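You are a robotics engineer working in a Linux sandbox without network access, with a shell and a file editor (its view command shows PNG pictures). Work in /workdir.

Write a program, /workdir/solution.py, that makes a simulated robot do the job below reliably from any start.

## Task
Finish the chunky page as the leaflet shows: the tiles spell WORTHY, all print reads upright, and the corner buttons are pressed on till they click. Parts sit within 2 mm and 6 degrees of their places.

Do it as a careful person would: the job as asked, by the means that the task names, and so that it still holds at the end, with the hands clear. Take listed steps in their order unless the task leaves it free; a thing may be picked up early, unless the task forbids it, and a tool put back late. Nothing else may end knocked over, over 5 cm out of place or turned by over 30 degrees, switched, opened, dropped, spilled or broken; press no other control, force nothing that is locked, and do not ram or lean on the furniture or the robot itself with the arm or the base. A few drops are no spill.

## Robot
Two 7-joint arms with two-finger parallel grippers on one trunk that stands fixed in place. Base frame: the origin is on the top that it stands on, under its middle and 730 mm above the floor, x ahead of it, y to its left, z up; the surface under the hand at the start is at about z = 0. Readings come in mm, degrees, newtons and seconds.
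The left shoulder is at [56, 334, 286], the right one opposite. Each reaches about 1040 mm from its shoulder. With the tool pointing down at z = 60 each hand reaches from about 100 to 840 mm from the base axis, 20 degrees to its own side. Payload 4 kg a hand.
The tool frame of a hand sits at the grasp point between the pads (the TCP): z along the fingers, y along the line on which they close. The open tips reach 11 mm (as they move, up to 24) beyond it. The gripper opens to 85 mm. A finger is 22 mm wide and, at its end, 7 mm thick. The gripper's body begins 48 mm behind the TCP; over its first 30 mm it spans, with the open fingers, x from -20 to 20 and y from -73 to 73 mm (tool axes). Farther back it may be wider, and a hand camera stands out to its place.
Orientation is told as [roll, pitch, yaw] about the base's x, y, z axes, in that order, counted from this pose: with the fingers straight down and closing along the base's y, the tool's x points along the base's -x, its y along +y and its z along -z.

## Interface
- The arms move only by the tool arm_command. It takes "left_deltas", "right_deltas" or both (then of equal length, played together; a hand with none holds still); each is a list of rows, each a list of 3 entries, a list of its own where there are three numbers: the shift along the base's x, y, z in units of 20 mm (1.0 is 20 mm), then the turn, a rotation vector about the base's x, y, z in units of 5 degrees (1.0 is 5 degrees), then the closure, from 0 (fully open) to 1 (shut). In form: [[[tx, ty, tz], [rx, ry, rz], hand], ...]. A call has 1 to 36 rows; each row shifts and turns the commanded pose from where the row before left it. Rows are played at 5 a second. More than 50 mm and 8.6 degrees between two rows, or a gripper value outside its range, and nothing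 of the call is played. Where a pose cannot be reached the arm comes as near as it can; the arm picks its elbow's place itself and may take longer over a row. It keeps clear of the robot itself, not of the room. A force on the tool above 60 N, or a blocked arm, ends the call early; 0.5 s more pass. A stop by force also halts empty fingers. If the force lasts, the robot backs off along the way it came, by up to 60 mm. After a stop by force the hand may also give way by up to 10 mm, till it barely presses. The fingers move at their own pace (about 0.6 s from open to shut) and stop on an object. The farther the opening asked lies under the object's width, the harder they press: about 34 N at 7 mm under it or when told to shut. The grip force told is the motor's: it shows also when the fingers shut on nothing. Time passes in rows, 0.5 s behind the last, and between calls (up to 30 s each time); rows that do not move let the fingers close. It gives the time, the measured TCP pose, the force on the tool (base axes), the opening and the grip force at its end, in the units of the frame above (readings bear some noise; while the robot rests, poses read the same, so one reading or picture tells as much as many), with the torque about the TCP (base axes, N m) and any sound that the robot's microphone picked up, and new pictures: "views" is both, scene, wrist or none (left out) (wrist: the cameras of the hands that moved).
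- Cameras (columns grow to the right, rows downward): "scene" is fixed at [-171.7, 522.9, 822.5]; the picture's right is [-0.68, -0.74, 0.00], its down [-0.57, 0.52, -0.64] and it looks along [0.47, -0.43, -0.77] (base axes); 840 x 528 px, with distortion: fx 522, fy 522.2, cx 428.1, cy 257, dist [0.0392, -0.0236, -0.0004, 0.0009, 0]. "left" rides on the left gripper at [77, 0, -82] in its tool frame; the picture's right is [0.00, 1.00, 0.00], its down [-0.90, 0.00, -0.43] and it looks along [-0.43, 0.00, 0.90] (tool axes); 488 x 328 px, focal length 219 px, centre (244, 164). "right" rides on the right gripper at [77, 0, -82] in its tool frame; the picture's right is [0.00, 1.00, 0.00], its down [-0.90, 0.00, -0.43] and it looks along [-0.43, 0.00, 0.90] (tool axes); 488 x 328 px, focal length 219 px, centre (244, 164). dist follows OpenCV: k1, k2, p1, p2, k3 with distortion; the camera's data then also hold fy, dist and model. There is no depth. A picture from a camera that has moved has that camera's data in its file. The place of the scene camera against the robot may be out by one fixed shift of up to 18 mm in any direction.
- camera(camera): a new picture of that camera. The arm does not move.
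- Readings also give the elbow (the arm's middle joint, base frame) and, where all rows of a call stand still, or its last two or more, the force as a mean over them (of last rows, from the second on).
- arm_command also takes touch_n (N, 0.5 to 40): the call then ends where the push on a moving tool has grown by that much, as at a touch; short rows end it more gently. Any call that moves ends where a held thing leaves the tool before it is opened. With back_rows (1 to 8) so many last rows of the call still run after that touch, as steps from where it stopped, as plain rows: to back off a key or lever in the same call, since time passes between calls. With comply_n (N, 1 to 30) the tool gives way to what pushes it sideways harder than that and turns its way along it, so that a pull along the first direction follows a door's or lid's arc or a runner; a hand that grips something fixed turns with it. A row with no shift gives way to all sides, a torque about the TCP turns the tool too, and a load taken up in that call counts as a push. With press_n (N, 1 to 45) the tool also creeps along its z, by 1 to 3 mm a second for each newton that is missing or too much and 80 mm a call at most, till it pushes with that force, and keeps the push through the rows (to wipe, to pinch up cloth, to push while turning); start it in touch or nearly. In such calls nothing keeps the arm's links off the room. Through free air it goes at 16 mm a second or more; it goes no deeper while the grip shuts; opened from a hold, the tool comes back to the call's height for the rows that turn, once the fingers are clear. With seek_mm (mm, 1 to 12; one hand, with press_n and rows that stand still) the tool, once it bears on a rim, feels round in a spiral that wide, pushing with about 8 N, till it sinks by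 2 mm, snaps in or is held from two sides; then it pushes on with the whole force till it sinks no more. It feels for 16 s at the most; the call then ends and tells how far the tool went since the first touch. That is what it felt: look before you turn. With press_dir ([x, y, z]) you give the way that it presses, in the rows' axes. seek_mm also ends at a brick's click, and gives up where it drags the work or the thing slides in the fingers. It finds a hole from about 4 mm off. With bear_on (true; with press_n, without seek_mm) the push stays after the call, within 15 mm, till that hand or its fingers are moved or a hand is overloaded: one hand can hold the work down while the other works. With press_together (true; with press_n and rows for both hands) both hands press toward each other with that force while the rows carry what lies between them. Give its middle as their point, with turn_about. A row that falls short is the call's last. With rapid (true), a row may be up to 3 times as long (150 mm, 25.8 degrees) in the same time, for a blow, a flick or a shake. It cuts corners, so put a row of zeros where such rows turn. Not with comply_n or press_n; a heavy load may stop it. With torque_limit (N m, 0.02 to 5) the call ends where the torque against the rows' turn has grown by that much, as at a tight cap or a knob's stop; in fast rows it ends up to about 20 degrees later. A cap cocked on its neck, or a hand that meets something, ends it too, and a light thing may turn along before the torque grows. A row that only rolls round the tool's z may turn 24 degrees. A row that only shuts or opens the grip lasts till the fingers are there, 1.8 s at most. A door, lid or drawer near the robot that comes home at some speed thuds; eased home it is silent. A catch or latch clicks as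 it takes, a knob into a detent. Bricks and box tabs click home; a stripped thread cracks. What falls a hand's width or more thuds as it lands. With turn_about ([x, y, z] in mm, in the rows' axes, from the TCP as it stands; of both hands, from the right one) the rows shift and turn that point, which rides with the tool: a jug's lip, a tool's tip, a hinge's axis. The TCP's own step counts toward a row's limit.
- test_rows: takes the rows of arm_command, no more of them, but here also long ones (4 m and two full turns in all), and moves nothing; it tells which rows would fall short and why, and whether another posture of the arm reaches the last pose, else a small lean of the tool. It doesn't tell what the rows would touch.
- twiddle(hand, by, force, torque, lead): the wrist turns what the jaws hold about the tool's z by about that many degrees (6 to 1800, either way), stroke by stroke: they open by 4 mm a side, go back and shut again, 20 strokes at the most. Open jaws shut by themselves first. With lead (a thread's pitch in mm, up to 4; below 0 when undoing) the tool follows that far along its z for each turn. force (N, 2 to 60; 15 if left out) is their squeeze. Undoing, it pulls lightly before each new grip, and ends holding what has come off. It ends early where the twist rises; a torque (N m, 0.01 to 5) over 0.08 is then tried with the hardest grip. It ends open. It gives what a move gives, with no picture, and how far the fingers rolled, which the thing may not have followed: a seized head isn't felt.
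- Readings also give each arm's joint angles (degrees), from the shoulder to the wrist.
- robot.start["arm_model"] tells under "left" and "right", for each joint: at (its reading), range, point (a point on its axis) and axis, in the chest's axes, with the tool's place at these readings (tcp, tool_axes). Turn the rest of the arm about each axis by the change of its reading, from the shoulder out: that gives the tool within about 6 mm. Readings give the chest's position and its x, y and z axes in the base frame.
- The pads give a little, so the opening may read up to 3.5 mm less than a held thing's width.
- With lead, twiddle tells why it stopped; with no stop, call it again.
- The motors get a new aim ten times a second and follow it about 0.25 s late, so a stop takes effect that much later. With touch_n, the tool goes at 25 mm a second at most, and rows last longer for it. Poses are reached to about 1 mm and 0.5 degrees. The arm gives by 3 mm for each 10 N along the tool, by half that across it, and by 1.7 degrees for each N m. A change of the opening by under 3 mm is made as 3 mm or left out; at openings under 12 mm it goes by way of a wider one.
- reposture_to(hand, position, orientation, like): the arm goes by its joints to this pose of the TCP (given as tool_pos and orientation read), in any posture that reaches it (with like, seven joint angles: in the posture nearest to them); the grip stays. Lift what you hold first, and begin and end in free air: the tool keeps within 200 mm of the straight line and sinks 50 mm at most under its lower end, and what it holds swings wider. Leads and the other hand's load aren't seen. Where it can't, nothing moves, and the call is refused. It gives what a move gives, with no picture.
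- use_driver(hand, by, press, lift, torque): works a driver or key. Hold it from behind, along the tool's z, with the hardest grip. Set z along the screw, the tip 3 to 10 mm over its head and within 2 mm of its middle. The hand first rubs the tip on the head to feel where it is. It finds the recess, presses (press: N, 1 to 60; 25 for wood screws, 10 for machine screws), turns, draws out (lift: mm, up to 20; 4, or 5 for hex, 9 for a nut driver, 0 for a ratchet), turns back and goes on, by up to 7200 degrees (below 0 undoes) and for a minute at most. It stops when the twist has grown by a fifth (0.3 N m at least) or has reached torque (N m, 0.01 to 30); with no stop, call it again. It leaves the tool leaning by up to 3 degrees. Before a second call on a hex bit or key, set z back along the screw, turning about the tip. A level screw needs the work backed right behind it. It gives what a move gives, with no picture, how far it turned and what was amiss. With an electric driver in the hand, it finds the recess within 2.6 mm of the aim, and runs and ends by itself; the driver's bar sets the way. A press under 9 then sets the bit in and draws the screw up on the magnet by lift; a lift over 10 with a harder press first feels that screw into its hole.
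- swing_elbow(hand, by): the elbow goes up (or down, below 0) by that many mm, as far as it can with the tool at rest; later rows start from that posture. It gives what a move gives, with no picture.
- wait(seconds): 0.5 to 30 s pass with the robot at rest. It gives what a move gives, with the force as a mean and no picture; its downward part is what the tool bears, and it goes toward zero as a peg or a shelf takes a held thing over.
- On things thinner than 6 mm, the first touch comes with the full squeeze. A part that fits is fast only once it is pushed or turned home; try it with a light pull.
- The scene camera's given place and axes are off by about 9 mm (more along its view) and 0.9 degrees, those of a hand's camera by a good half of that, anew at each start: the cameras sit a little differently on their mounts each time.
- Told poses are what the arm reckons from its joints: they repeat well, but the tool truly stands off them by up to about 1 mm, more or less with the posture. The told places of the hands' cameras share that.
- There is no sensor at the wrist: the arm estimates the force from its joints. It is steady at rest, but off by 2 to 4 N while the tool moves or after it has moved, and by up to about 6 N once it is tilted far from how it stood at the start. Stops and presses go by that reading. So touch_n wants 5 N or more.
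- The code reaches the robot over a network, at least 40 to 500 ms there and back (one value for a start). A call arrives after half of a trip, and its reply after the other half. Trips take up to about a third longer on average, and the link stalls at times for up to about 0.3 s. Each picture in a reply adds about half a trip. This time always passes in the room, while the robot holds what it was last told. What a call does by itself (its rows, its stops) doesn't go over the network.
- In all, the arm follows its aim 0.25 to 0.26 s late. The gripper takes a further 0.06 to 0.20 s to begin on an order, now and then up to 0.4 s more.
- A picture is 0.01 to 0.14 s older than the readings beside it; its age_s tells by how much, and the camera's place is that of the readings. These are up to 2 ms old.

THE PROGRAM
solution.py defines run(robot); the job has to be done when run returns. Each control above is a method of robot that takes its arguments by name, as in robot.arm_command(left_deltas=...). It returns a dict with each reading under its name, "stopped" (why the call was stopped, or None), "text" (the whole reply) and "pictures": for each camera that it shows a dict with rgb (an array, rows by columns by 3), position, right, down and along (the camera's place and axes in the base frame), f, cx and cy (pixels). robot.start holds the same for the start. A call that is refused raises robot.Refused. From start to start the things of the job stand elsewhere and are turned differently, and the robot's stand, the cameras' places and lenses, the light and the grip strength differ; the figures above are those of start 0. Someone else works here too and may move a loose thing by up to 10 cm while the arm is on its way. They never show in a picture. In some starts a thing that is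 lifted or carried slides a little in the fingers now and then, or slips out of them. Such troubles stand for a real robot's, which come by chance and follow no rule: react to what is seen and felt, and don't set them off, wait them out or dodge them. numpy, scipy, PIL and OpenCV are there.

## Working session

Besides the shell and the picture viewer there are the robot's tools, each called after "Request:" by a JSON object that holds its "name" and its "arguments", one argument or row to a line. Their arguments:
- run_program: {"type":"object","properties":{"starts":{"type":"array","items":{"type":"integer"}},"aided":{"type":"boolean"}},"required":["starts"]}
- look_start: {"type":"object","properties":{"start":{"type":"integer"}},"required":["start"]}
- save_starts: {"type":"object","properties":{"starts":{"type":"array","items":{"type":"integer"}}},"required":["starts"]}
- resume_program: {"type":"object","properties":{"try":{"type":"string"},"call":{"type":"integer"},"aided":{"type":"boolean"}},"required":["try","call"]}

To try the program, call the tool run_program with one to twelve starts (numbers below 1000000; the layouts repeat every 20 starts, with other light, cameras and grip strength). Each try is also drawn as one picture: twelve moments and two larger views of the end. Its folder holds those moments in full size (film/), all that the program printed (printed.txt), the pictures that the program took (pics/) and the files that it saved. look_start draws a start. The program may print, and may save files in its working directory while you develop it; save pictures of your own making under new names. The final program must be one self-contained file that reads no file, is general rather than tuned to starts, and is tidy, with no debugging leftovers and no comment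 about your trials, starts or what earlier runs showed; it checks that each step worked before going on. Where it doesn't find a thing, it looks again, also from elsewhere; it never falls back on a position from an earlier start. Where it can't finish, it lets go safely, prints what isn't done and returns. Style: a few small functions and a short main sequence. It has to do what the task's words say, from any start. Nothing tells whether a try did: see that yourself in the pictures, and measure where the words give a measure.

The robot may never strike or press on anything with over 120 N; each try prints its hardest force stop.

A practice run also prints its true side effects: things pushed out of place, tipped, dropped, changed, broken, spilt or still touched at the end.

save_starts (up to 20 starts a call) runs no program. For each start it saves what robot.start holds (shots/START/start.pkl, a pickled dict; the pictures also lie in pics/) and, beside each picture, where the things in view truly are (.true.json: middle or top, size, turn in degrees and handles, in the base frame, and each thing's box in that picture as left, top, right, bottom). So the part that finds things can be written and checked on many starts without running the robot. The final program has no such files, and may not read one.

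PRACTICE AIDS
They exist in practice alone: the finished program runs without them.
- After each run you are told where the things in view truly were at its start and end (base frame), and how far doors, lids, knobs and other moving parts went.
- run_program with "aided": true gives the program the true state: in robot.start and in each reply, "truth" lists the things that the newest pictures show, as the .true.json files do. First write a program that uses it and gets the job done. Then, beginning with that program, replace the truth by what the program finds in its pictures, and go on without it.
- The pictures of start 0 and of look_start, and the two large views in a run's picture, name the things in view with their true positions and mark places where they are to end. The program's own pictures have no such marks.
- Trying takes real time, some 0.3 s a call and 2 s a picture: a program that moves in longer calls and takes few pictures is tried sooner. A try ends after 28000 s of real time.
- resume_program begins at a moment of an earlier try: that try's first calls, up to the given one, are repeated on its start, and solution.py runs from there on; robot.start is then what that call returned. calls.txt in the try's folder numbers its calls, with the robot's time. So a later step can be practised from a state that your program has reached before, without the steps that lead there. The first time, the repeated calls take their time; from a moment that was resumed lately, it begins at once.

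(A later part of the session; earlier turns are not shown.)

View /workdir/runs/004_start1/film.png

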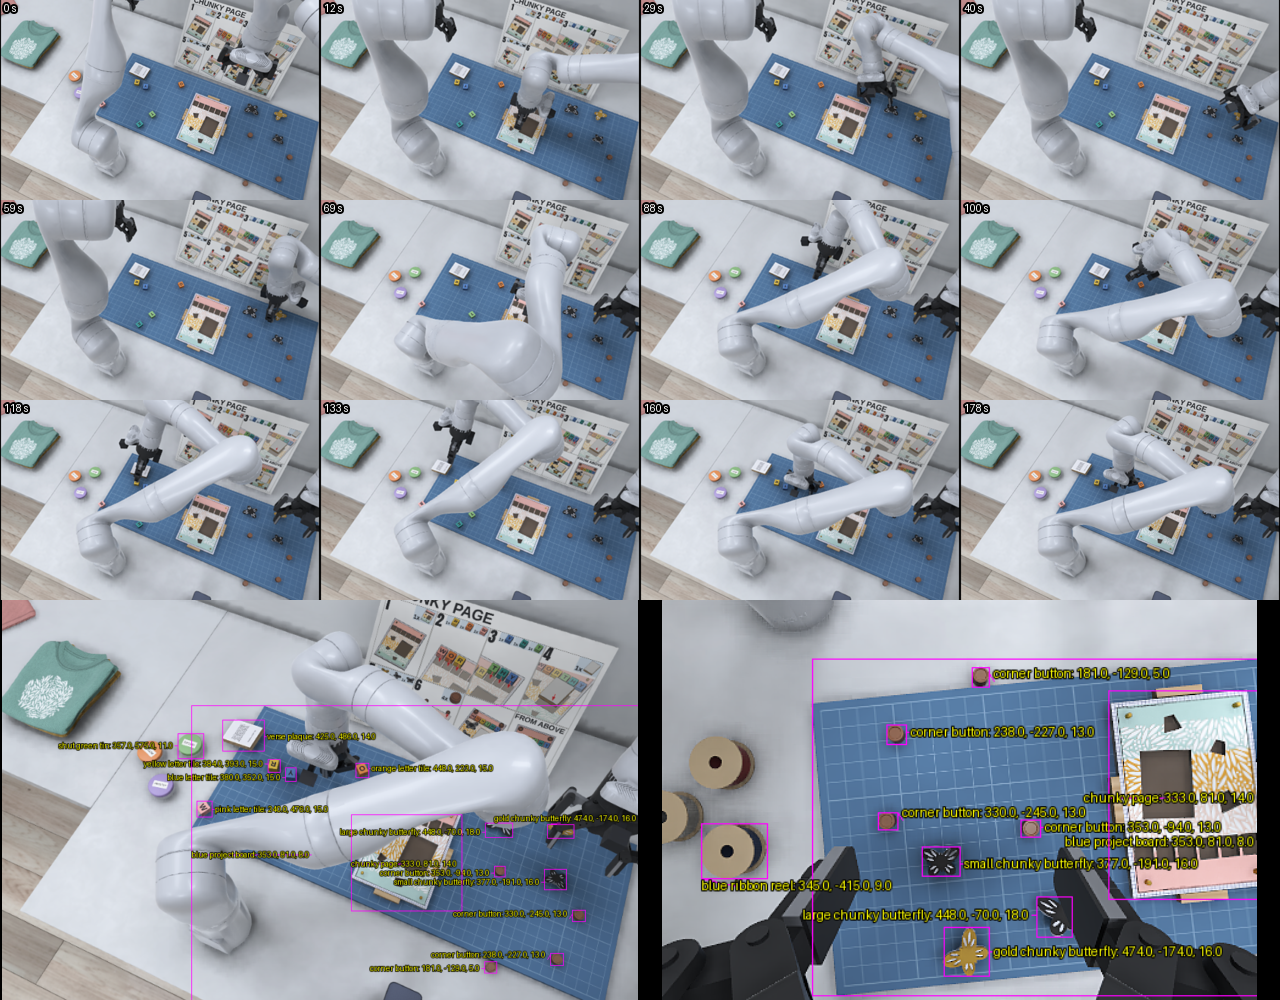

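```bash
cd /workdir; cat > dev/pg.py <<'E'
import numpy as np, cv2, pickle
from scipy.spatial.transform import Rotation as Rot
from scipy.optimize import least_squares
def rv(v): return Rot.from_rotvec(v).as_matrix()
def trap(cu,cv,a,wt,wb,h):
    P=np.array([[-wb/2,-h/2],[wb/2,-h/2],[wt/2,h/2],[-wt/2,h/2]]); a=np.radians(a)
    return P@np.array([[np.cos(a),np.sin(a)],[-np.sin(a),np.cos(a)]])+[cu,cv]
M0=np.array([[-56.75+22.7*i,58.5,0,20,20,23] for i in range(6)]+[[24,-12.5,-4,55,55,73],[-37.3,11,20,22,11.5,19],[-35.5,-46.5,-20,15.5,9,14],[12.4,-77,8,18.5,10.3,16.5]])
def edges(M,n=None):
    X=[];N=[]
    for k,m in enumerate(M):
        P=trap(*m); P0=trap(*M0[k])
        for i in range(4):
            a,b=P[i],P[(i+1)%4]; L=np.linalg.norm(P0[i]-P0[(i+1)%4])
            t=np.linspace(2/L,1-2/L,max(3,int(L/2.5)))[:,None]; d=(b-a)/np.linalg.norm(b-a)
            X.append(a+(b-a)*t); N.append(np.tile(d,(len(t),1)))
    X=np.vstack(X);N=np.vstack(N); z=np.zeros((len(X),1))
    return np.hstack([X,z]),np.hstack([N,z])
def cam(s,c):
    p=s['pic']; R=np.stack([p['right'],p['down'],p['along']],1)
    return R@rv(c[3:6]),p['position']+R@c[:3]
def proj(s,c,X):
    R,t=cam(s,c); Y=(X-t)@R; xy=Y[:,:2]/Y[:,2:]
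    f=219*(1+(c[6] if len(c)>6 else 0)); k=c[7] if len(c)>7 else 0
    return f*xy*(1+k*(xy**2).sum(1,keepdims=True))+[243.5,163.5]
def world(pg,X):
    return X@(rv([pg[4],pg[5],0])@rv([0,0,pg[3]])).T+pg[:3]
def measure(img,px,n,r,sign=1):
    ts=np.arange(-r-1,r+1.01,.5); tan=n[:,::-1]*[1,-1]
    prof=0
    for o in (-1,0,1):
        q=(px[:,None]+o*tan[:,None]+ts[None,:,None]*n[:,None]).astype(np.float32)
        prof=prof+cv2.remap(img,q[...,0],q[...,1],cv2.INTER_CUBIC,borderMode=cv2.BORDER_REPLICATE)/3
    g=sign*(prof[:,2:]-prof[:,:-2]); ts=ts[1:-1]
    i=np.clip(np.argmax(g*np.exp(-.5*(ts/r)**2),1),1,len(ts)-2); k=np.arange(len(px))
    a,b,c=g[k,i-1],g[k,i],g[k,i+1]
    return ts[i]+.5*np.clip(.5*(a-c)/np.minimum(a-2*b+c,-1e-3),-1,1),b
def fingers():
    m=np.zeros((328,488),np.uint8)
    cv2.fillPoly(m,[np.array([[0,290],[80,275],[135,205],[175,205],[180,240],[140,328],[0,328]]),np.array([[488,290],[408,275],[353,205],[313,205],[308,240],[348,328],[488,328]])],1)
    return m
FM=fingers()
def fit(groups,M,freeM,extra=False):
    st=[[np.array(g['pg'],float),np.zeros(8)] for g in groups]
    M=M.copy(); bias=np.zeros(len(groups))
    for it,r in enumerate((12,9,6,4,3,2,2)):
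        X,T=edges(M); obs=[]
        for gi,g in enumerate(groups):
            for s in g['shots']:
                img=cv2.GaussianBlur(s['pic']['rgb'].astype(np.float32).mean(2),(0,0),.6)
                px=proj(s,st[gi][1],world(st[gi][0],X)); t=proj(s,st[gi][1],world(st[gi][0],X+T))-px
                n=t[:,::-1]*[-1,1]; n/=np.linalg.norm(n,axis=1,keepdims=True)
                ok=(px>4).all(1)&(px<[484,324]).all(1); ii=np.clip(px.astype(int),0,[487,327]); ok&=FM[ii[:,1],ii[:,0]]==0
                d,b=measure(img,px,n,r); ok&=b>8
                obs.append((gi,s,ok,(px+d[:,None]*n)[ok],n[ok]))
        G=len(groups); fm=freeM and it>=3; ex=extra and it>=3
        def unpack(x):
            return x[:6*G].reshape(G,6),x[6*G:14*G].reshape(G,8),x[14*G:15*G],x[15*G:].reshape(-1,6) if fm else M
        def res(x,split=False):
            pg,c,b,Mx=unpack(x); X,_=edges(Mx); out=[]
            for gi,s,ok,q,n in obs: out.append(((proj(s,c[gi],world(pg[gi],X[ok]))-q)*n).sum(1)+b[gi])
            if split: return out
            return np.concatenate(out+[(c/[5,5,5,.01,.01,.01,.02 if ex else 1e-5,.02 if ex else 1e-5]).ravel()*.5,pg[:,4:].ravel()*1e3,b*(1 if it>=3 else 100)]+([(Mx-M0).ravel()*.1] if fm else []))
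        x0=np.concatenate([np.ravel([a[0] for a in st]),np.ravel([a[1] for a in st]),bias]+([M.ravel()] if fm else []))
        o=least_squares(res,x0,loss='soft_l1',f_scale=r/6,x_scale='jac',max_nfev=12)
        pg,c,bias,M=unpack(o.x); st=[[pg[i],c[i]] for i in range(G)]
    np.set_printoptions(precision=3,suppress=True,linewidth=150)
    print('rms',[round(float(np.median(abs(e))*1.48),2) for e in res(o.x,True)])
    for i in range(G): print('page',pg[i][:3],np.degrees(pg[i][3:]),'cam',c[i][:3],np.degrees(c[i][3:6]),c[i][6:],'bias',bias[i].round(2))
    return st,M
if __name__=='__main__':
    S0=pickle.load(open('runs/003_start0/shots.pkl','rb')); S1=pickle.load(open('runs/004_start1/shots.pkl','rb'))
    gs=[dict(pg=[335,30,13,-np.pi/2,0,0],shots=[s for s in S0 if s['tag']=='page']),
        dict(pg=[335,80,13,-np.pi/2,0,0],shots=[s for s in S1 if s['tag']=='page' and s['hand']=='right']),
        dict(pg=[333,81,13,-np.pi/2,0,0],shots=[s for s in S1 if s['tag']=='page' and s['hand']=='left'])]
    st,M=fit(gs,M0,True,True); print(M)
    s=S0[0];R,t=cam(s,np.zeros(6)); print(s['R'].T@R,s['R'].T@(t-s['p']))
    for s in S1[::9]:
        R,t=cam(s,np.zeros(6)); print(s['hand'],np.degrees(Rot.from_matrix(s['R'].T@R).as_rotvec()),s['R'].T@(t-s['p']))
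E
python3 dev/pg.py
```

```text
rms [0.17, 0.29, 0.16, 0.22, 0.24, 0.24, 0.26, 0.14, 0.2, 0.31, 0.14, 0.12, 0.14, 0.15, 0.12, 0.13, 0.13, 0.24, 0.13]
page [337.465  32.285  15.085] [-90.044  -0.005  -0.001] cam [0.406 1.386 7.707] [0.256 0.492 0.265] [-0.004 -0.   ] bias -0.33
page [335.898  80.422  15.049] [-90.566   0.014  -0.074] cam [2.481 1.917 1.853] [-0.19  -0.604  0.375] [0.002 0.   ] bias -0.17
page [333.941  80.839  13.97 ] [-90.617   0.122   0.008] cam [ 3.814 -0.998 15.951] [0.283 0.486 0.471] [ 0.    -0.001] bias -0.37
[[-57.014  58.918  -0.157  20.043  20.08   23.199]
 [-34.179  58.921   0.009  20.153  20.239  23.208]
 [-11.287  58.965   0.085  20.303  20.342  23.328]
 [ 11.479  58.892   0.034  20.232  20.229  23.239]
 [ 34.255  58.891   0.003  20.272  20.294  23.23 ]
 [ 57.916  58.913  -0.07   21.941  21.968  23.273]
 [ 24.187 -13.076  -3.955  55.401  55.343  73.438]
 [-38.007  10.913  19.921  23.28   12.922  19.765]
 [-35.889 -47.253 -20.045  17.618   9.616  14.841]
 [ 12.186 -78.154  10.018  20.239  11.164  16.824]]
[[ 0.    -0.903 -0.43 ]
 [ 1.     0.     0.001]
 [-0.001 -0.43   0.903]] [ 76.875   0.281 -81.479]
right [-20.008 -19.959  88.473] [ 77.212   0.225 -81.753]
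right [-19.856 -19.999  88.449] [ 77.304   0.607 -81.487]
right [-19.939 -19.968  88.416] [ 77.157   0.34  -81.798]
left [-19.839 -19.995  88.35 ] [ 76.893  -0.251 -81.359]
left [-19.871 -20.077  88.432] [ 77.074   0.221 -81.446]
left [-19.956 -19.937  88.467] [ 76.8    -0.192 -81.5  ]
```

```bash
cd /workdir; cat > dev/lib1.py <<'E'
import numpy as np, cv2, pickle, time
from scipy.spatial.transform import Rotation as Rot
DOWN=np.diag([-1.,1.,-1.])
def turn(*v): return Rot.from_rotvec(v,degrees=True).as_matrix()
def rot(roll=0,pitch=0,yaw=0):
    return Rot.from_euler('xyz',[roll,pitch,yaw],degrees=True).as_matrix()@DOWN
def wrap(a): return (a+180)%360-180
def split(R):
    z=-R[:,2]; ax=np.cross([0,0,1],z); s=np.linalg.norm(ax)
    lean=ax/max(s,1e-9)*np.degrees(np.arctan2(s,z[2]))
    M=turn(*lean).T@R@DOWN
    return lean,np.degrees(np.arctan2(M[1,0],M[0,0]))
class Hand:
    def __init__(s,robot,name):
        s.r=robot; s.n=name; s.read(robot.start); s.grip=0.; s.cp=s.p.copy(); s.cR=s.R.copy()
        s.side=1 if name=='right' else -1; s.sh=np.array([60,-330*s.side,286.]); s.verbose=True
    def read(s,rep):
        s.rep=rep; s.p=np.array(rep[s.n+'_tool_pos'],float); s.R=rot(*rep[s.n+'_orientation'])
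        s.w=rep[s.n+'_gripper_width']; s.F=np.array(rep[s.n+'_contact_force']); s.q=np.array(rep[s.n+'_joint angles'])
    def sync(s,rep): s.read(rep); s.cp=s.p.copy(); s.cR=s.R.copy()
    def ik(s,p,R):
        W=p-309.5*R[:,2]-s.sh; d=np.linalg.norm(W); az=np.degrees(np.arctan2(W[1],W[0]))
        a,b=421.,314.5
        q4=np.degrees(np.arccos(np.clip((d*d-a*a-b*b)/(2*a*b),-1,1)))
        q2=np.degrees(np.arccos(W[2]/d)-np.arccos(np.clip((a*a+d*d-b*b)/(2*a*d),-1,1)))
        M=(turn(0,0,az)@turn(0,q2+q4,0)).T@R
        q5=np.degrees(np.arctan(M[1,2]/(M[0,2] or 1e-9))); M=turn(0,0,-q5)@M
        q6=np.degrees(np.arctan2(M[0,2],M[2,2])); M=turn(0,-q6,0)@M
        q7=np.degrees(np.arctan2(M[1,0],M[0,0]))
        return np.array([s.side*az,q2,0,q4,-s.side*q5,q6,wrap(180-s.side*q7)])
    def move(s,p=None,R=None,grip=None,step=45,tstep=8,hold=0,**kw):
        p=s.cp if p is None else np.array(p,float); R=s.cR if R is None else R
        if grip is not None: s.grip=grip
        l0,y0=split(s.cR); l1,y1=split(R); q0=s.ik(s.cp,s.cR); q1=s.ik(p,R)
        dy=wrap(y1-y0)
        if abs(dy)>10 or np.linalg.norm(p-s.cp)>50:
            pred=s.q[6]+s.side*dy-(q1[0]-q0[0]); dy+=s.side*360*np.round((q1[6]-pred)/360)
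        n=int(max(1,np.ceil(np.linalg.norm(p-s.cp)/step),np.ceil((abs(dy)+np.linalg.norm(l1-l0))/tstep)))
        rows=[]; pp,RR=s.cp,s.cR
        for t in np.arange(1,n+1)/n:
            a=s.cp+(p-s.cp)*t; B=turn(*(l0+(l1-l0)*t))@turn(0,0,y0+dy*t)@DOWN
            rows.append([((a-pp)/20).tolist(),(Rot.from_matrix(B@RR.T).as_rotvec(degrees=True)/5).tolist(),s.grip]); pp,RR=a,B
        rows+=[[[0,0,0],[0,0,0],s.grip]]*hold
        while len(rows)>36:
            s.r.arm_command(**{s.n+'_deltas':rows[:36]}); rows=rows[36:]
        rep=s.r.arm_command(**{s.n+'_deltas':rows},**kw); s.read(rep)
        err=s.p-p; ea=Rot.from_matrix(s.R@R.T).as_rotvec(degrees=True)
        f=lambda v,k=1:' '.join(f'{x:.{k}f}' for x in v)
        if s.verbose: print(s.n[0],f(p,0),'|',f(err),'|',f(ea),'| w',s.w,'F',f(s.F),'| q',f(s.q,0),'| ik',f(q1,0),(rep['stopped'] or '')[:90])
        s.cp=p; s.cR=R
        if rep['stopped'] or np.linalg.norm(err)>3 or np.linalg.norm(ea)>2: s.cp=s.p.copy(); s.cR=s.R.copy()
        return rep
    def look(s):
        rep=s.r.camera(camera=s.n); s.truth=rep.get('truth'); return rep['pictures'][s.n]
def cam_pose(target,dist,R):
    along=R@np.array([-.43,0,.903])
    return np.array(target,float)-along*dist-R@np.array([77,0,-82.])
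def extra(rep):
    return [l for l in rep['text'].split('\n') if not l.startswith(('left_','right_','chest','clock','left joints','right joints'))]
E
cat dev/lib1.py > solution.py; cat >> solution.py <<'E'
def run(robot):
    L=Hand(robot,'left'); Rr=Hand(robot,'right')
    shots=[]
    T={t['name']:t for t in robot.start['truth']}
    def snap(h,tag):
        pic=h.look(); shots.append(dict(tag=tag,hand=h.n,p=h.p,R=h.R,pic=pic,w=h.w,q=h.q))
    P=np.array([335,80,14.])
    def view(h,tgt,dist,yaw,pitch,tag):
        R=rot(0,pitch,yaw)
        h.move(cam_pose(tgt,dist,R),R,hold=1); snap(h,tag)
    for h in (L,Rr):
        p=[380,-330*h.side,230]; R=rot(0,0,-90*h.side)
        rep=robot.reposture_to(hand=h.n,position=p,orientation=[0,0,-90*h.side],like=h.ik(np.array(p),R).tolist()); h.sync(rep); print(h.q,h.ik(h.p,h.R),extra(rep),rep['clock'])
    for h in (Rr,L):
        s=h.side
        h.move([330,80,200],rot(0,0,-45*s))
        for yaw,pitch,dist in ((0,25,200),(-45,0,150),(-90,0,150),(-90,25,170),(-180,0,170),(-270,-15,160)):
            view(h,P,dist,yaw*s,pitch,'page')
        names=[n for n in T if ('butterfly' in n if h is Rr else ('tile' in n or 'plaque' in n))]
        for n in names:
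            c=np.array(T[n]['centre'])
            if np.hypot(c[0]-60,abs(c[1])-330)<290: continue
            h.move([c[0],c[1],120],rot(0,0,-90*s))
            for yaw,pitch,dist in ((-90,25,135),(-90,-10,125),(-260,25,135),(-260,-10,125)):
                view(h,c,dist,yaw*s,pitch,n)
            h.move([c[0],c[1],120])
        if h is Rr:
            h.move([300,100,200],rot(0,0,-90))
            for n in T:
                c=np.array(T[n]['centre'])
                if 'tile' in n and np.hypot(c[0]-60,abs(c[1])-330)<290 and c[1]<320:
                    for yaw,pitch,dist in ((-90,25,135),(-90,-10,125),(-180,10,135),(0,-10,125)):
                        view(h,c,dist,yaw*s,pitch,n)
            h.move([300,100,200],rot(0,0,-90))
        else:
            print('repeat test')
            rng=np.random.default_rng(0)
            for k in range(8):
                g=np.array([390,100,50.])+np.r_[rng.uniform(-1,1,2),0]
                h.verbose=False; h.move(g+[0,0,30]+np.r_[rng.uniform(-1,1,2),0]*(k>3)*20,rot(0,0,90)); h.move(g+[0,0,10]); h.verbose=True; h.move(g,hold=1); h.move(g-[0,0,5],step=3)
        h.move([380,-330*h.side,230],rot(0,0,-90*h.side))
    pickle.dump(shots,open('shots.pkl','wb'))
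E
```

```text
(no output)
```

Request:
{"name": "run_program", "arguments": {
  "starts": [1],
  "aided": true
}}

```text
start 1: the program ran to its end; ended at 278 s after 150 calls; force stops 0; side effects: none; picture: runs/005_start1/film.png
truly, at the start (base frame, mm): pink letter tile middle [241.0, 475.0, 15.0], turned -118.0 degrees; orange letter tile middle [449.0, 222.0, 15.0], turned 135.0 degrees; yellow letter tile middle [385.0, 392.0, 15.0], turned 104.0 degrees; green letter tile middle [281.0, 275.0, 15.0], turned 152.0 degrees; teal letter tile middle [225.0, 302.0, 15.0], turned -117.0 degrees; blue letter tile middle [381.0, 351.0, 15.0], turned 110.0 degrees; verse plaque middle [440.0, 407.0, 15.0], turned -4.0 degrees; large chunky butterfly middle [457.0, -71.0, 16.0], turned 95.0 degrees; small chunky butterfly middle [379.0, -192.0, 16.0], turned 88.0 degrees; gold chunky butterfly middle [476.0, -175.0, 16.0], turned 136.0 degrees; corner button middle [355.0, -95.0, 13.0], turned -56.0 degrees; corner button middle [332.0, -246.0, 13.0], turned 97.0 degrees; corner button middle [240.0, -228.0, 13.0], turned -38.0 degrees; corner button middle [181.0, -129.0, 5.0], turned -56.0 degrees; chunky page middle [335.0, 80.0, 14.0], turned -90.0 degrees; blue project board middle [355.0, 80.0, 8.0], turned -90.0 degrees
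truly, at the end (base frame, mm): orange letter tile middle [449.0, 222.0, 15.0], turned 135.0 degrees; yellow letter tile middle [355.0, 452.0, 15.0], turned 111.0 degrees; green letter tile middle [281.0, 275.0, 15.0], turned 152.0 degrees; teal letter tile middle [225.0, 302.0, 15.0], turned -117.0 degrees; blue letter tile middle [381.0, 351.0, 15.0], turned 112.0 degrees; verse plaque middle [440.0, 407.0, 15.0], turned -4.0 degrees; large chunky butterfly middle [457.0, -71.0, 16.0], turned 95.0 degrees; small chunky butterfly middle [379.0, -192.0, 16.0], turned 88.0 degrees; gold chunky butterfly middle [476.0, -175.0, 16.0], turned 136.0 degrees; corner button middle [355.0, -95.0, 13.0], turned -56.0 degrees; corner button middle [332.0, -246.0, 13.0], turned 97.0 degrees; corner button middle [240.0, -228.0, 13.0], turned -38.0 degrees; corner button middle [181.0, -129.0, 5.0], turned -56.0 degrees; blue ribbon reel middle [345.0, -415.0, 9.0], turned -90.0 degrees; red ribbon reel middle [250.0, -420.0, 9.0], turned -90.0 degrees; white ribbon reel middle [302.0, -482.0, 9.0], turned -90.0 degrees
42 119 -32 31 130 | ik -6 34 0 118 22 28 77 
l 434 373 43 | 2.8 1.6 -1.9 | 0.2 -0.0 0.1 | w 85.2 F -1.0 -0.7 2.2 | q 61 72 83 124 -68 51 -24 | ik 14 37 0 123 52 32 -141 
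l 437 390 49 | 0.2 -0.6 0.6 | 0.1 -0.0 -0.2 | w 85.2 F 0.6 -1.6 1.5 | q 27 57 72 116 -65 71 -3 | ik -16 36 0 114 -16 35 -50 
l 440 407 120 | 0.1 -0.4 0.1 | 0.2 -0.1 -0.2 | w 85.2 F -0.1 -1.8 1.3 | q 28 51 78 111 -56 78 -7 | ik -18 28 0 110 -12 48 -53 
repeat test
l 390 100 50 | -0.8 -0.8 1.1 | 0.1 0.1 -0.1 | w 85.2 F -0.9 0.8 1.6 | q 63 40 41 115 -41 40 94 | ik 35 35 0 114 0 31 55 
l 390 100 45 | -0.3 -1.1 0.9 | 0.1 -0.0 -0.1 | w 85.2 F -0.4 1.5 1.7 | q 62 41 40 115 -42 39 95 | ik 35 36 0 114 0 30 55 
l 391 101 50 | -0.8 -1.0 1.4 | 0.1 -0.0 -0.1 | w 85.2 F 0.0 -0.1 1.8 | q 63 40 41 115 -41 40 95 | ik 35 35 0 114 0 31 55 
l 391 101 45 | -0.8 -1.6 1.3 | 0.1 0.1 -0.1 | w 85.2 F -0.5 -0.1 2.1 | q 62 41 40 115 -42 39 95 | ik 35 36 0 114 0 30 55 
l 390 101 50 | -0.8 -0.9 1.2 | 0.1 0.1 -0.1 | w 85.2 F 0.3 -0.3 2.2 | q 63 40 41 115 -41 40 95 | ik 35 35 0 114 0 31 55 
l 390 101 45 | -0.7 -1.3 1.2 | 0.1 0.1 -0.1 | w 85.2 F 0.2 -0.4 1.7 | q 62 41 40 115 -42 39 95 | ik 35 36 0 115 0 30 55 
l 391 99 50 | -0.4 -1.3 1.7 | 0.1 0.1 -0.1 | w 85.2 F 0.3 -0.2 4.1 | q 63 40 41 115 -41 40 94 | ik 35 35 0 114 0 31 55 
l 391 99 45 | -0.4 -1.8 2.2 | 0.1 -0.0 -0.1 | w 85.2 F 0.1 0.2 3.5 | q 63 41 40 115 -42 40 94 | ik 35 36 0 114 0 30 55 
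l 391 100 50 | 0.1 -1.1 0.6 | 0.1 0.1 -0.1 | w 85.2 F -0.4 -0.4 2.8 | q 63 40 41 115 -41 40 94 | ik 35 35 0 114 0 31 55 
l 391 100 45 | -0.0 -1.2 0.7 | 0.1 -0.0 -0.1 | w 85.2 F -0.4 -1.1 3.8 | q 62 41 40 115 -42 39 95 | ik 35 36 0 114 0 30 55 
l 389 99 50 | -0.2 -1.1 0.6 | 0.1 0.1 -0.1 | w 85.2 F -0.7 -1.8 3.2 | q 63 40 41 115 -41 40 94 | ik 35 35 0 114 0 31 55 
l 389 99 45 | 0.0 -1.2 1.1 | 0.1 -0.0 -0.1 | w 85.2 F -0.4 -1.2 3.0 | q 63 41 40 115 -42 39 95 | ik 35 36 0 115 0 30 55 
l 390 100 50 | -0.3 -1.1 1.1 | 0.0 0.0 -0.1 | w 85.2 F -0.3 -0.8 3.1 | q 63 40 41 115 -41 40 94 | ik 35 35 0 114 0 31 55 
l 390 100 45 | -0.2 -1.3 1.5 | 0.1 0.1 -0.1 | w 85.2 F -0.8 -0.6 3.5 | q 62 41 40 115 -42 39 95 | ik 35 36 0 114 0 30 55 
l 390 100 50 | 0.1 -1.2 1.1 | 0.1 0.1 -0.1 | w 85.2 F -0.2 -1.5 2.6 | q 63 40 41 115 -41 40 94 | ik 35 35 0 114 0 31 55 
l 390 100 45 | -0.2 -1.5 0.6 | 0.1 -0.0 -0.1 | w 85.2 F -0.1 -1.1 2.3 | q 62 41 40 115 -42 39 95 | ik 35 36 0 114 0 30 55 
l 380 330 230 | -1.0 -1.3 1.1 | -0.1 0.0 -0.1 | w 85.2 F 0.7 -0.6 1.0 | q 55 10 64 116 -11 60 104 | ik -0 7 0 114 0 59 90
```

```bash
cd /workdir; cut -c1-200 runs/005_start1/printed.txt | sed 's/| w [0-9.]* F [-0-9. ]*|/|/' | head -70
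```

```text
[-2.700e+00  7.200e+00 -2.300e+00  1.141e+02 -1.000e-01  5.880e+01
  9.010e+01] [ -0.34379636   7.11683994   0.         114.30527882  -0.35108971
  58.67858959  90.22683206] [] 12.4
[ -0.2   6.8   0.2 114.5  -0.2  58.4  90.8] [ -0.1877254    6.86469501   0.         114.58371564  -0.11905514
  58.35232557  90.44984221] [] 15.6
r 330 80 200 | -0.2 0.1 0.2 | -0.5 0.1 -0.3 | q 43 32 -22 86 13 65 67 | ik 57 30 0 87 -0 63 78 
r 369 80 107 | 0.4 0.8 0.8 | -0.4 -0.2 -0.0 | q 27 57 -37 67 11 78 123 | ik 43 52 0 69 -17 79 143 
r 344 71 67 | 0.3 0.8 0.5 | -0.1 0.1 -0.4 | q 45 42 -16 95 15 45 68 | ik 55 41 0 96 -0 44 80 
r 335 68 67 | 0.4 1.0 0.9 | -0.2 0.3 -0.3 | q 52 40 -4 97 4 44 32 | ik 55 40 0 97 -0 43 35 
r 335 46 77 | 0.6 0.9 0.3 | -0.2 0.4 0.1 | q 20 37 -30 119 -6 10 54 | ik 42 33 0 121 -64 20 108 
r 331 80 86 | -0.3 1.2 0.8 | 0.2 0.3 -0.2 | q 71 40 23 95 -20 49 -39 | ik 57 39 0 95 -0 46 -57 
r 335 72 76 | 0.9 0.7 1.9 | 0.1 -0.0 -0.2 | q 73 38 35 110 -55 39 -92 | ik 49 35 0 110 -23 26 -120 
r 457 -71 120 | 0.5 1.7 0.4 | -0.1 -0.0 -0.0 | q 34 34 1 96 -1 50 57 | ik 33 34 0 97 -0 49 57 
r 457 -105 44 | 0.5 1.4 0.6 | -0.4 0.3 -0.3 | q -4 44 -25 113 -19 21 92 | ik 13 40 0 114 -53 31 124 
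r 457 -89 50 | 0.5 1.7 0.9 | 0.1 -0.1 -0.3 | q 44 43 12 96 0 47 55 | ik 37 43 0 96 11 48 46 
r 451 -37 44 | 1.8 0.7 -0.5 | 0.1 -0.3 -0.1 | q 79 67 63 83 -35 69 -97 | ik 49 52 0 82 21 64 -141 
r 454 -54 50 | 1.8 0.2 0.5 | 0.2 -0.1 -0.3 | q 58 48 48 104 -58 54 -61 | ik 29 40 0 103 -17 35 -95 
r 457 -71 120 | 1.4 0.1 0.3 | 0.2 -0.1 -0.3 | q 60 41 52 102 -50 60 -66 | ik 27 33 0 101 -14 45 -97 
r 379 -192 120 | 1.7 -0.1 0.1 | 0.1 -0.0 -0.3 | q 37 22 18 121 -11 39 78 | ik 23 22 0 121 -0 38 67 
r 379 -226 44 | 1.4 -0.3 -0.3 | -0.3 0.3 -0.3 | q -22 38 -24 130 -32 19 124 | ik -5 35 0 131 -59 30 150 
r 379 -210 50 | 1.8 -0.1 0.4 | 0.1 0.0 -0.0 | q 46 34 25 122 -9 31 73 | ik 29 33 0 122 17 31 46 
r 373 -158 44 | 2.6 -1.1 -0.5 | 0.2 -0.2 -0.2 | q 89 68 77 114 -49 60 -72 | ik 46 41 0 112 28 46 -149 
r 376 -175 50 | 2.9 -0.9 -0.5 | 0.1 -0.2 -0.0 | q 60 47 65 127 -69 57 -30 | ik 17 31 0 126 -26 24 -74 
r 379 -192 120 | -0.1 -0.3 -0.2 | -0.1 -0.0 -0.0 | q 64 39 74 124 -55 62 -38 | ik 14 21 0 123 -17 36 -81 
r 476 -175 120 | -0.5 -1.2 0.2 | -0.1 0.0 -0.1 | q 42 33 32 104 -23 50 91 | ik 20 31 0 103 -0 46 70 
r 476 -209 44 | -0.7 -1.2 -0.1 | -0.0 -0.1 -0.1 | q -1 40 1 113 -46 36 132 | ik -1 41 0 113 -45 36 131 
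r 476 -193 50 | -0.3 -0.9 -0.4 | -0.0 -0.1 -0.1 | q 45 43 31 104 -17 42 83 | ik 25 40 0 103 14 41 55 
r 470 -141 44 | 0.4 -1.6 -0.8 | 0.1 -0.1 -0.1 | q 78 75 80 97 -52 69 -71 | ik 39 47 0 95 27 54 -139 
r 473 -158 50 | 1.0 -2.1 -0.4 | 0.2 0.2 0.0 | q 55 57 67 109 -69 69 -38 | ik 16 39 0 107 -18 34 -81 
r 476 -175 120 | 0.7 -1.9 -0.2 | 0.1 0.1 0.0 | q 56 50 74 106 -60 75 -42 | ik 13 31 0 104 -14 45 -83 
r 300 100 200 | -0.3 -0.8 0.4 | 0.1 -0.3 -0.2 | q 89 35 46 88 -26 68 52 | ik 61 30 0 86 -0 63 29 
r 281 241 43 | -0.6 -0.6 -0.3 | -0.2 0.1 -0.2 | q 75 47 19 98 -63 27 80 | ik 63 46 0 97 -39 18 62 
r 281 257 49 | -0.4 -1.4 -0.6 | 1.2 -0.1 -0.3 | q 84 67 40 48 -33 81 35 | ik 71 65 0 45 3 80 18 
r 255 275 51 | 0.3 -1.2 -0.3 | -0.2 -1.2 -0.2 | q 102 67 60 66 -47 67 -50 | ik 77 57 0 64 12 57 -83 
r 299 275 49 | 0.8 -0.7 -0.9 | 0.1 1.5 -0.1 | q 81 59 20 61 -10 59 114 | ik 73 58 0 61 11 58 101 
r 225 268 43 | 0.9 -1.8 -0.9 | 1.3 0.1 -0.3 | q 77 47 11 98 -59 19 73 | ik 71 47 0 96 -32 15 49 
r 225 284 49 | 1.1 -1.6 -0.8 | 1.2 -0.2 -0.3 | q 84 67 28 44 -22 81 24 | ik 76 67 0 40 2 82 13 
r 199 302 51 | 4.1 -2.7 -0.9 | -2.7 0.2 9.5 | q 100 65 46 59 -34 67 -53 | ik 82 59 0 59 11 61 -88 
r 243 302 49 | 0.6 -0.3 0.2 | 0.1 0.2 0.0 | q 82 60 9 57 2 61 101 | ik 78 60 0 57 11 62 96 
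r 300 100 200 | 0.3 -0.4 0.8 | 0.2 0.1 -0.3 | q 79 32 29 87 -16 65 43 | ik 61 30 0 86 -0 63 29 
r 380 -330 230 | 0.4 0.3 0.9 | 0.2 -0.1 -0.2 | q 41 8 47 116 -7 59 99 | ik 0 7 0 114 -0 59 90 
l 330 80 200 | -0.8 -1.2 -0.5 | 0.1 -0.2 -0.3 | q 27 17 -21 110 8 55 85 | ik 43 15 0 110 0 55 92 
l 369 80 107 | 0.6 -0.1 -0.7 | -0.4 -0.4 -0.4 | q 10 46 -32 92 8 68 138 | ik 30 41 0 92 -13 69 157 
l 344 89 67 | 0.9 -0.3 -0.3 | 0.1 -0.4 -0.4 | q 33 31 -10 119 11 30 85 | ik 40 31 0 119 0 30 95 
l 335 92 67 | 0.7 0.0 -0.1 | 0.3 -0.0 -0.2 | q 42 30 2 121 -2 30 51 | ik 41 30 0 121 0 29 49 
l 335 114 77 | 0.6 -0.3 0.0 | 0.6 -0.3 -0.4 | q -9 33 -36 134 -24 10 93 | ik 17 28 0 135 -70 25 139 
l 331 80 86 | 0.1 -0.6 0.4 | 0.2 0.3 -0.5 | q 64 30 30 119 -24 37 -18 | ik 43 28 0 119 0 33 -43 
l 335 88 76 | 0.4 -1.2 1.1 | -0.2 0.1 -0.4 | q 57 30 36 130 -62 36 -60 | ik 30 27 0 129 -39 21 -85 
l 449 222 120 | 1.4 -1.6 -0.1 | 0.4 -0.3 -0.4 | q 22 27 8 110 -5 43 80 | ik 16 27 0 110 0 43 74 
l 449 256 43 | 1.5 -2.1 -0.1 | 0.6 -0.4 -0.3 | q -19 40 -15 116 -30 30 124 | ik -8 39 0 117 -45 36 138 
l 449 240 49 | 1.4 -2.1 0.5 | 0.3 -0.1 -0.5 | q 35 38 21 112 -5 35 77 | ik 20 37 0 112 16 36 56 
l 443 188 43 | 2.3 -1.1 -1.0 | -0.3 0.6 -0.2 | q 78 68 74 107 -47 58 -68 | ik 37 43 0 106 31 47 -141 
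l 446 205 49 | 2.9 -1.2 -0.4 | -0.6 0.2 -0.3 | q 48 50 59 115 -64 60 -32 | ik 10 36 0 115 -20 31 -73 
l 449 222 120 | -0.2 -0.1 0.2 | 0.1 -0.1 0.0 | q 50 42 67 113 -54 66 -38 | ik 7 27 0 111 -16 43 -76 
l 385 392 120 | -0.8 0.3 0.0 | -0.3 0.1 -0.1 | q 13 21 32 124 -18 39 121 | ik -11 20 0 123 0 37 101 
l 385 426 43 | -0.2 -0.1 -0.3 | -0.4 0.2 0.0 | q -30 40 8 116 -36 46 157 | ik -35 40 0 116 -30 43 151 
l 385 410 49 | -0.4 -0.0 -0.0 | -0.3 0.2 0.0 | q 18 33 32 129 -20 21 117 | ik -5 31 0 129 27 22 69 
l 379 358 43 | 0.0 1.0 -0.9 | 0.1 -0.2 -0.1 | q 67 65 80 134 -67 42 -25 | ik 19 35 0 132 58 30 -153 
l 382 375 49 | 0.4 1.5 -0.2 | 0.2 0.1 -0.1 | q 28 50 68 126 -64 62 2 | ik -16 32 0 125 -19 29 -47 
l 385 392 120 | 0.1 0.9 0.4 | 0.3 -0.1 0.0 | q 31 43 77 122 -52 69 -6 | ik -19 23 0 120 -13 43 -51 
l 381 351 120 | 0.2 0.9 -0.2 | -0.2 0.1 -0.1 | q 26 22 39 126 -22 39 119 | ik -4 19 0 125 0 36 94 
l 381 385 43 | -0.3 0.8 -0.7 | -0.5 0.1 -0.1 | q -24 38 10 121 -42 44 158 | ik -30 38 0 121 -35 39 151 
l 381 369 49 | -0.2 0.7 -0.4 | -0.2 -0.1 -0.2 | q 28 34 35 130 -23 22 114 | ik 3 30 0 129 26 23 63 
l 375 317 43 | 1.0 1.2 -0.7 | 0.4 0.0 0.0 | q 75 69 83 131 -64 49 -34 | ik 26 36 0 130 50 32 -153 
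l 378 334 49 | 1.4 1.7 -0.7 | 0.4 -0.1 0.1 | q 36 52 72 129 -67 64 -1 | ik -10 31 0 127 -21 27 -51 
l 381 351 120 | 0.9 0.7 -0.8 | 0.4 -0.2 0.1 | q 40 44 81 124 -54 70 -9 | ik -13 21 0 123 -14 41 -56 
l 440 407 120 | 1.6 0.8 -0.9 | -0.3 0.1 -0.2 | q 16 29 39 114 -26 46 128 | ik -11 25 0 113 0 41 101 
l 440 441 43 | 1.5 0.4 -0.9 | -0.3 -0.4 -0.1 | q -18 45 23 106 -44 58 160 | ik -32 43 0 106 -28 49 145 
l 440 425 49 | 2.0 0.6 -0.7 | -0.5 -0.1 0.2 | q 22 40 42 119 -32 31 130 | ik -6 34 0 118 22 28 77 
l 434 373 43 | 2.8 1.6 -1.9 | 0.2 -0.0 0.1 | q 61 72 83 124 -68 51 -24 | ik 14 37 0 123 52 32 -141 
```

```bash
cd /workdir; sed -n '3,5p;20,22p' runs/005_start1/calls.txt | cut -c1-330; ls -l --time-style=full-iso runs/005_start1/ | cut -c30-; cat > dev/t1.py <<'E'
import sys; sys.path.insert(0,'dev')
from pg import *
import pg
S1=pickle.load(open('runs/005_start1/shots.pkl','rb'))
gs=[dict(pg=[335,80,13,-np.pi/2,0,0],shots=[s for s in S1 if s['tag']=='page' and s['hand']==h]) for h in('right','left')]
for g in gs:
    for s in g['shots']:
        s['pic']=dict(s['pic']); s['pic']['rgb']=((s['pic']['rgb']/255.)**2.2*255).astype(np.float32)
st,M=fit(gs,M0,True,False); print(M)
pickle.dump(st,open('dev/cal1.pkl','wb'))
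E
python3 dev/t1.py
```

```text
3 19.1 s arm_command
4 22.8 s arm_command
5 23.0 s camera
20 48.7 s camera
21 54.5 s arm_command
22 54.7 s camera

3209 1970-01-01 00:00:00.000000000 +0000 calls.txt
4096 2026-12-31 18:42:57.049221850 +0000 film
6468 1970-01-01 00:00:00.000000000 +0000 film.png
4096 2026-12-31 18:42:14.358676227 +0000 pics
0712 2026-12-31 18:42:48.118111573 +0000 printed.txt
0212 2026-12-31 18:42:48.137221474 +0000 shots.pkl
5749 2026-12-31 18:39:05.241461270 +0000 solution.py
rms [0.19, 0.18, 0.24, 0.3, 0.2, 0.17, 0.16, 0.2, 0.33, 0.15, 0.16, 0.2]
page [335.574  80.62   15.134] [-89.676  -0.009   0.001] cam [1.871 1.574 3.023] [-0.221 -0.319 -0.462] [-0.  0.] bias -0.06
page [335.406  80.071  13.578] [-89.756  -0.007   0.017] cam [ 3.46  -1.199 17.386] [ 0.258  0.534 -0.313] [0. 0.] bias -0.08
[[-56.595  58.665  -0.053  19.83   19.947  23.089]
 [-33.998  58.687   0.09   20.09   20.096  23.064]
 [-11.226  58.783   0.184  20.204  20.181  23.23 ]
 [ 11.364  58.691   0.045  20.039  20.09   23.059]
 [ 34.038  58.684  -0.084  20.031  20.133  23.073]
 [ 57.473  58.72   -0.069  21.639  21.704  23.116]
 [ 24.004 -12.87   -3.96   55.068  54.981  73.056]
 [-37.826  10.988  19.715  23.052  13.045  19.664]
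 [-35.69  -46.847 -19.993  17.546   9.535  14.778]
 [ 12.065 -77.509   9.964  20.12   11.1    16.727]]
```

View /workdir/dev/a.png

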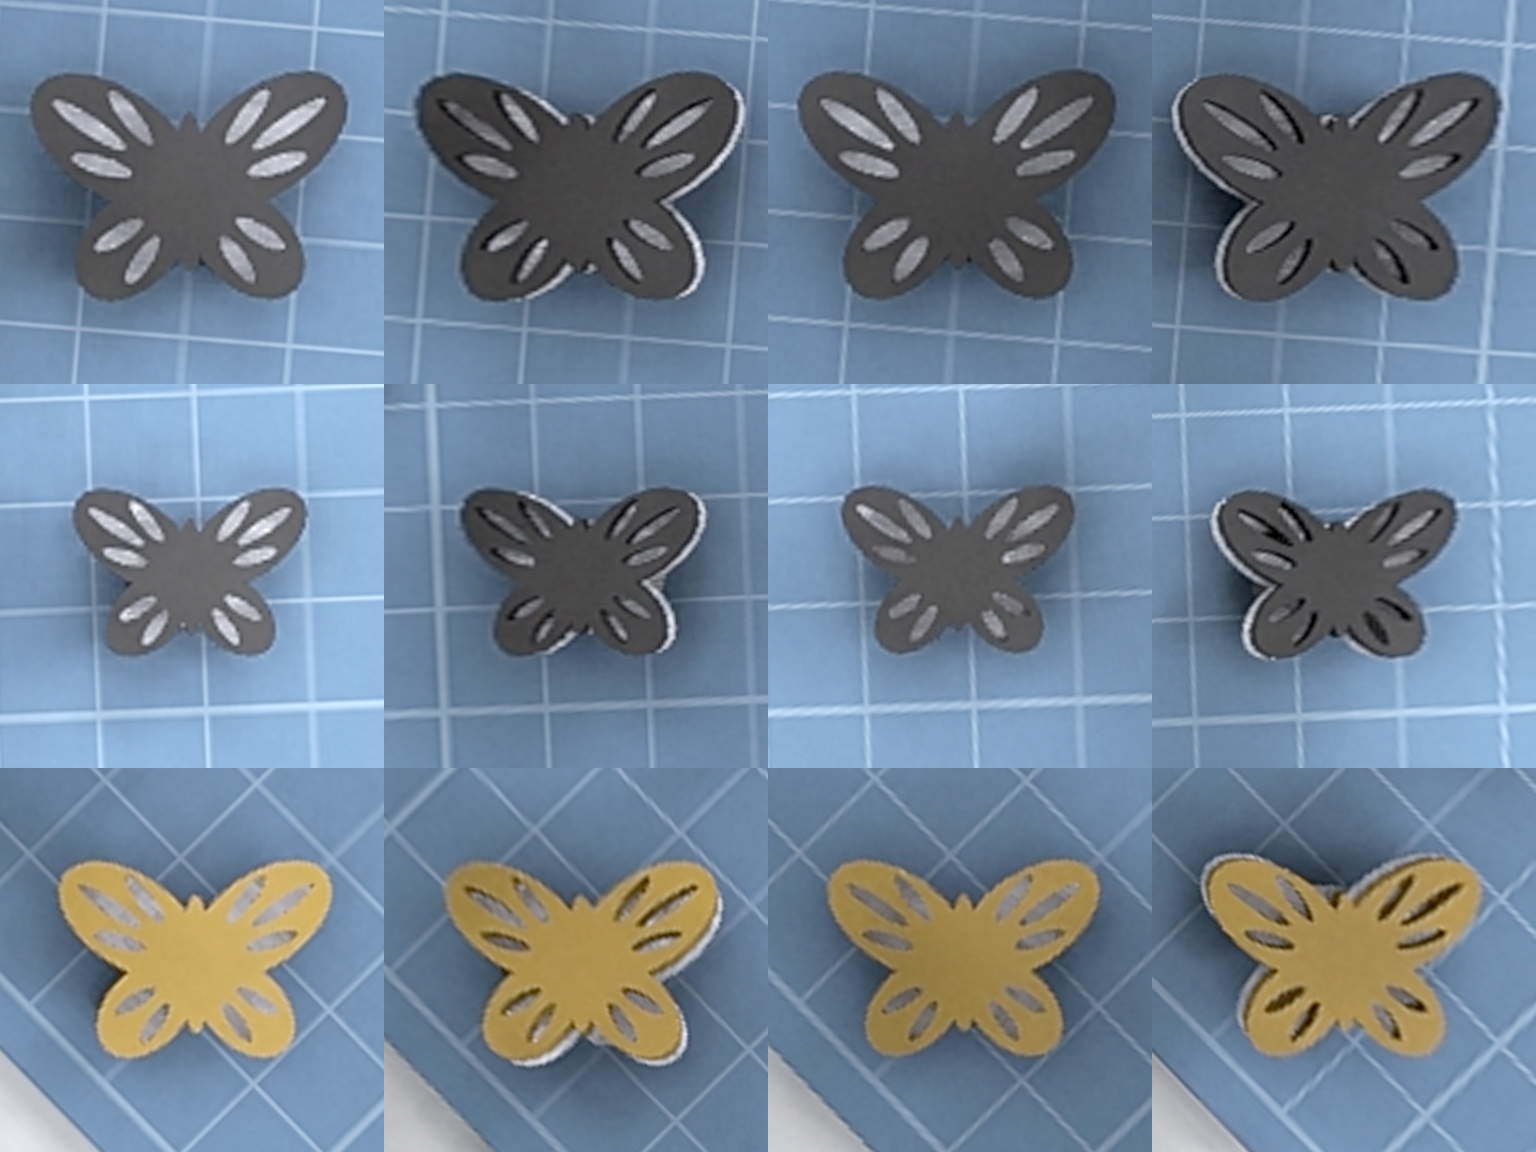

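View /workdir/dev/b.png

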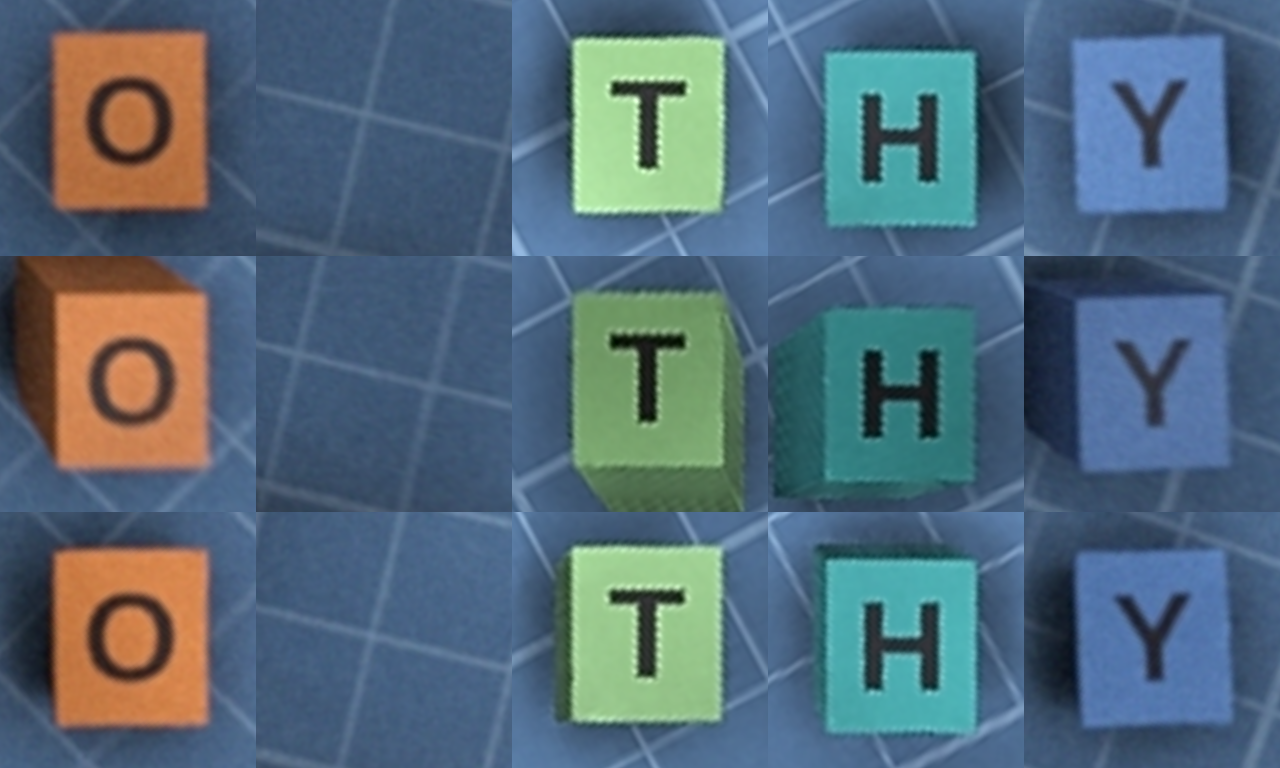

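```bash
cd /workdir; cat dev/lib1.py > solution.py; cat >> solution.py <<'E'
def run(robot):
    L=Hand(robot,'left'); Rr=Hand(robot,'right')
    f=lambda v,k=1:' '.join(f'{x:.{k}f}' for x in v)
    def rep_to(h,p,yaw):
        R=rot(0,0,yaw); t=h.rep['clock']
        rep=robot.reposture_to(hand=h.n,position=list(p),orientation=[0,0,yaw],like=h.ik(np.array(p),R).tolist()); h.sync(rep); print('rep',f(h.p),f(h.q,0),extra(rep),round(rep['clock']-t,1))
    L.move([380,330,250],rot(0,0,90)); t=L.rep['clock']
    rep=robot.swing_elbow(hand='left',by=400); L.read(rep); print('swing',f(L.p),f(L.q,0),extra(rep),rep['clock']-t)
    rep_to(Rr,[380,-330,230],-90)
    h=Rr
    rep_to(h,[380,-50,100],-30)
    rep=robot.arm_command(right_deltas=[[[0,0,0],[0,0,-4],0]]*9); h.sync(rep); print('roll',f(h.p),f(h.q,0),extra(rep))
    rep=robot.arm_command(right_deltas=[[[0,0,0],[0,0,1.5],0]]*12); h.sync(rep); print('roll',f(h.p),f(h.q,0),extra(rep)); t=rep['clock']
    rep=robot.swing_elbow(hand='right',by=400); h.read(rep); print('swing',f(h.p),f(h.q,0),extra(rep),rep['clock']-t)
    p0=h.p.copy()
    for d in (0.004,0.014,0.024):
        rep=robot.arm_command(right_deltas=[[[d,0,0],[0,0,0],0]]*35); h.sync(rep); print('round',d*35*20,f(h.p-p0)); p0=h.p.copy()
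    for k in range(8):
        rep=robot.arm_command(right_deltas=[[[0,0,2],[0,0,0],0]]+[[[0,0,-2],[0,0,0],0]]); h.read(rep); print('updown',f(h.p-p0))
    for k in range(4):
        rep=robot.arm_command(right_deltas=[[[0,0,0],[0,0,-1.6*(-1)**k],0]]*15); h.read(rep); print('turn',f(h.p-p0),f(h.q,0))
    rep_to(h,[380,-330,230],-90)
    def test(h,p,R):
        l0,y0=split(h.cR); l1,y1=split(R); q0=h.ik(h.cp,h.cR); q1=h.ik(p,R); dy=wrap(y1-y0)
        pred=h.q[6]+h.side*dy-(q1[0]-q0[0]); dy+=h.side*360*np.round((q1[6]-pred)/360)
        rows=[]; pp,RR=h.cp,h.cR; top=p-80*R[:,2]
        for t in np.arange(1,7)/6:
            a=h.cp+(top-h.cp)*t; B=turn(*(l0+(l1-l0)*t))@turn(0,0,y0+dy*t)@DOWN
            rows.append([((a-pp)/20).tolist(),(Rot.from_matrix(B@RR.T).as_rotvec(degrees=True)/5).tolist(),0.5]); pp,RR=a,B
        rows.append([((p-pp)/20).tolist(),[0,0,0],0.5])
        t=robot.test_rows(**{h.n+'_deltas':rows})['text']
        if 'short' not in t: return 'OK'
        import re
        m=re.search(r'\(row (\d+): ([^;(]*)',t); return m.group(1)+m.group(2).replace('the arm would meet ','').replace(' at its end','')[:16]+('*' if 'another' in t else '')
    print(robot.test_rows(left_deltas=[[[0,0,1],[0,0,0],0]])['text'])
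    rep_to(L,[300,250,200],90)
    for c in ((21,93),(56,60),(39,223),(84,214),(158,325),(182,429),(140,74)):
        az=np.degrees(np.arctan2(c[1]-330,c[0]-60)); ax=np.array([-np.sin(np.radians(az)),np.cos(np.radians(az)),0])
        for lean in (0,20,35,50):
            print('L',c,lean,[test(L,np.r_[c,30.]+0*ax,turn(*(ax*lean))@rot(0,0,az+y)) for y in (30,90,180,270,330)])
    rep_to(L,[300,560,250],130)
    rep_to(Rr,[300,0,200],-90)
    for c in ((21,93),(56,60),(39,223),(84,214),(158,325),(182,429)):
        az=np.degrees(np.arctan2(c[1]+330,c[0]-60))
        for ax,lean in (([0,1,0],0),([0,1,0],25),([1,0,0],25)):
            print('R',c,ax,lean,[test(Rr,np.r_[c,30.],turn(*(np.array(ax)*lean))@rot(0,0,az-y)) for y in (30,90,180,270,330)])
E
```

```text
(no output)
```

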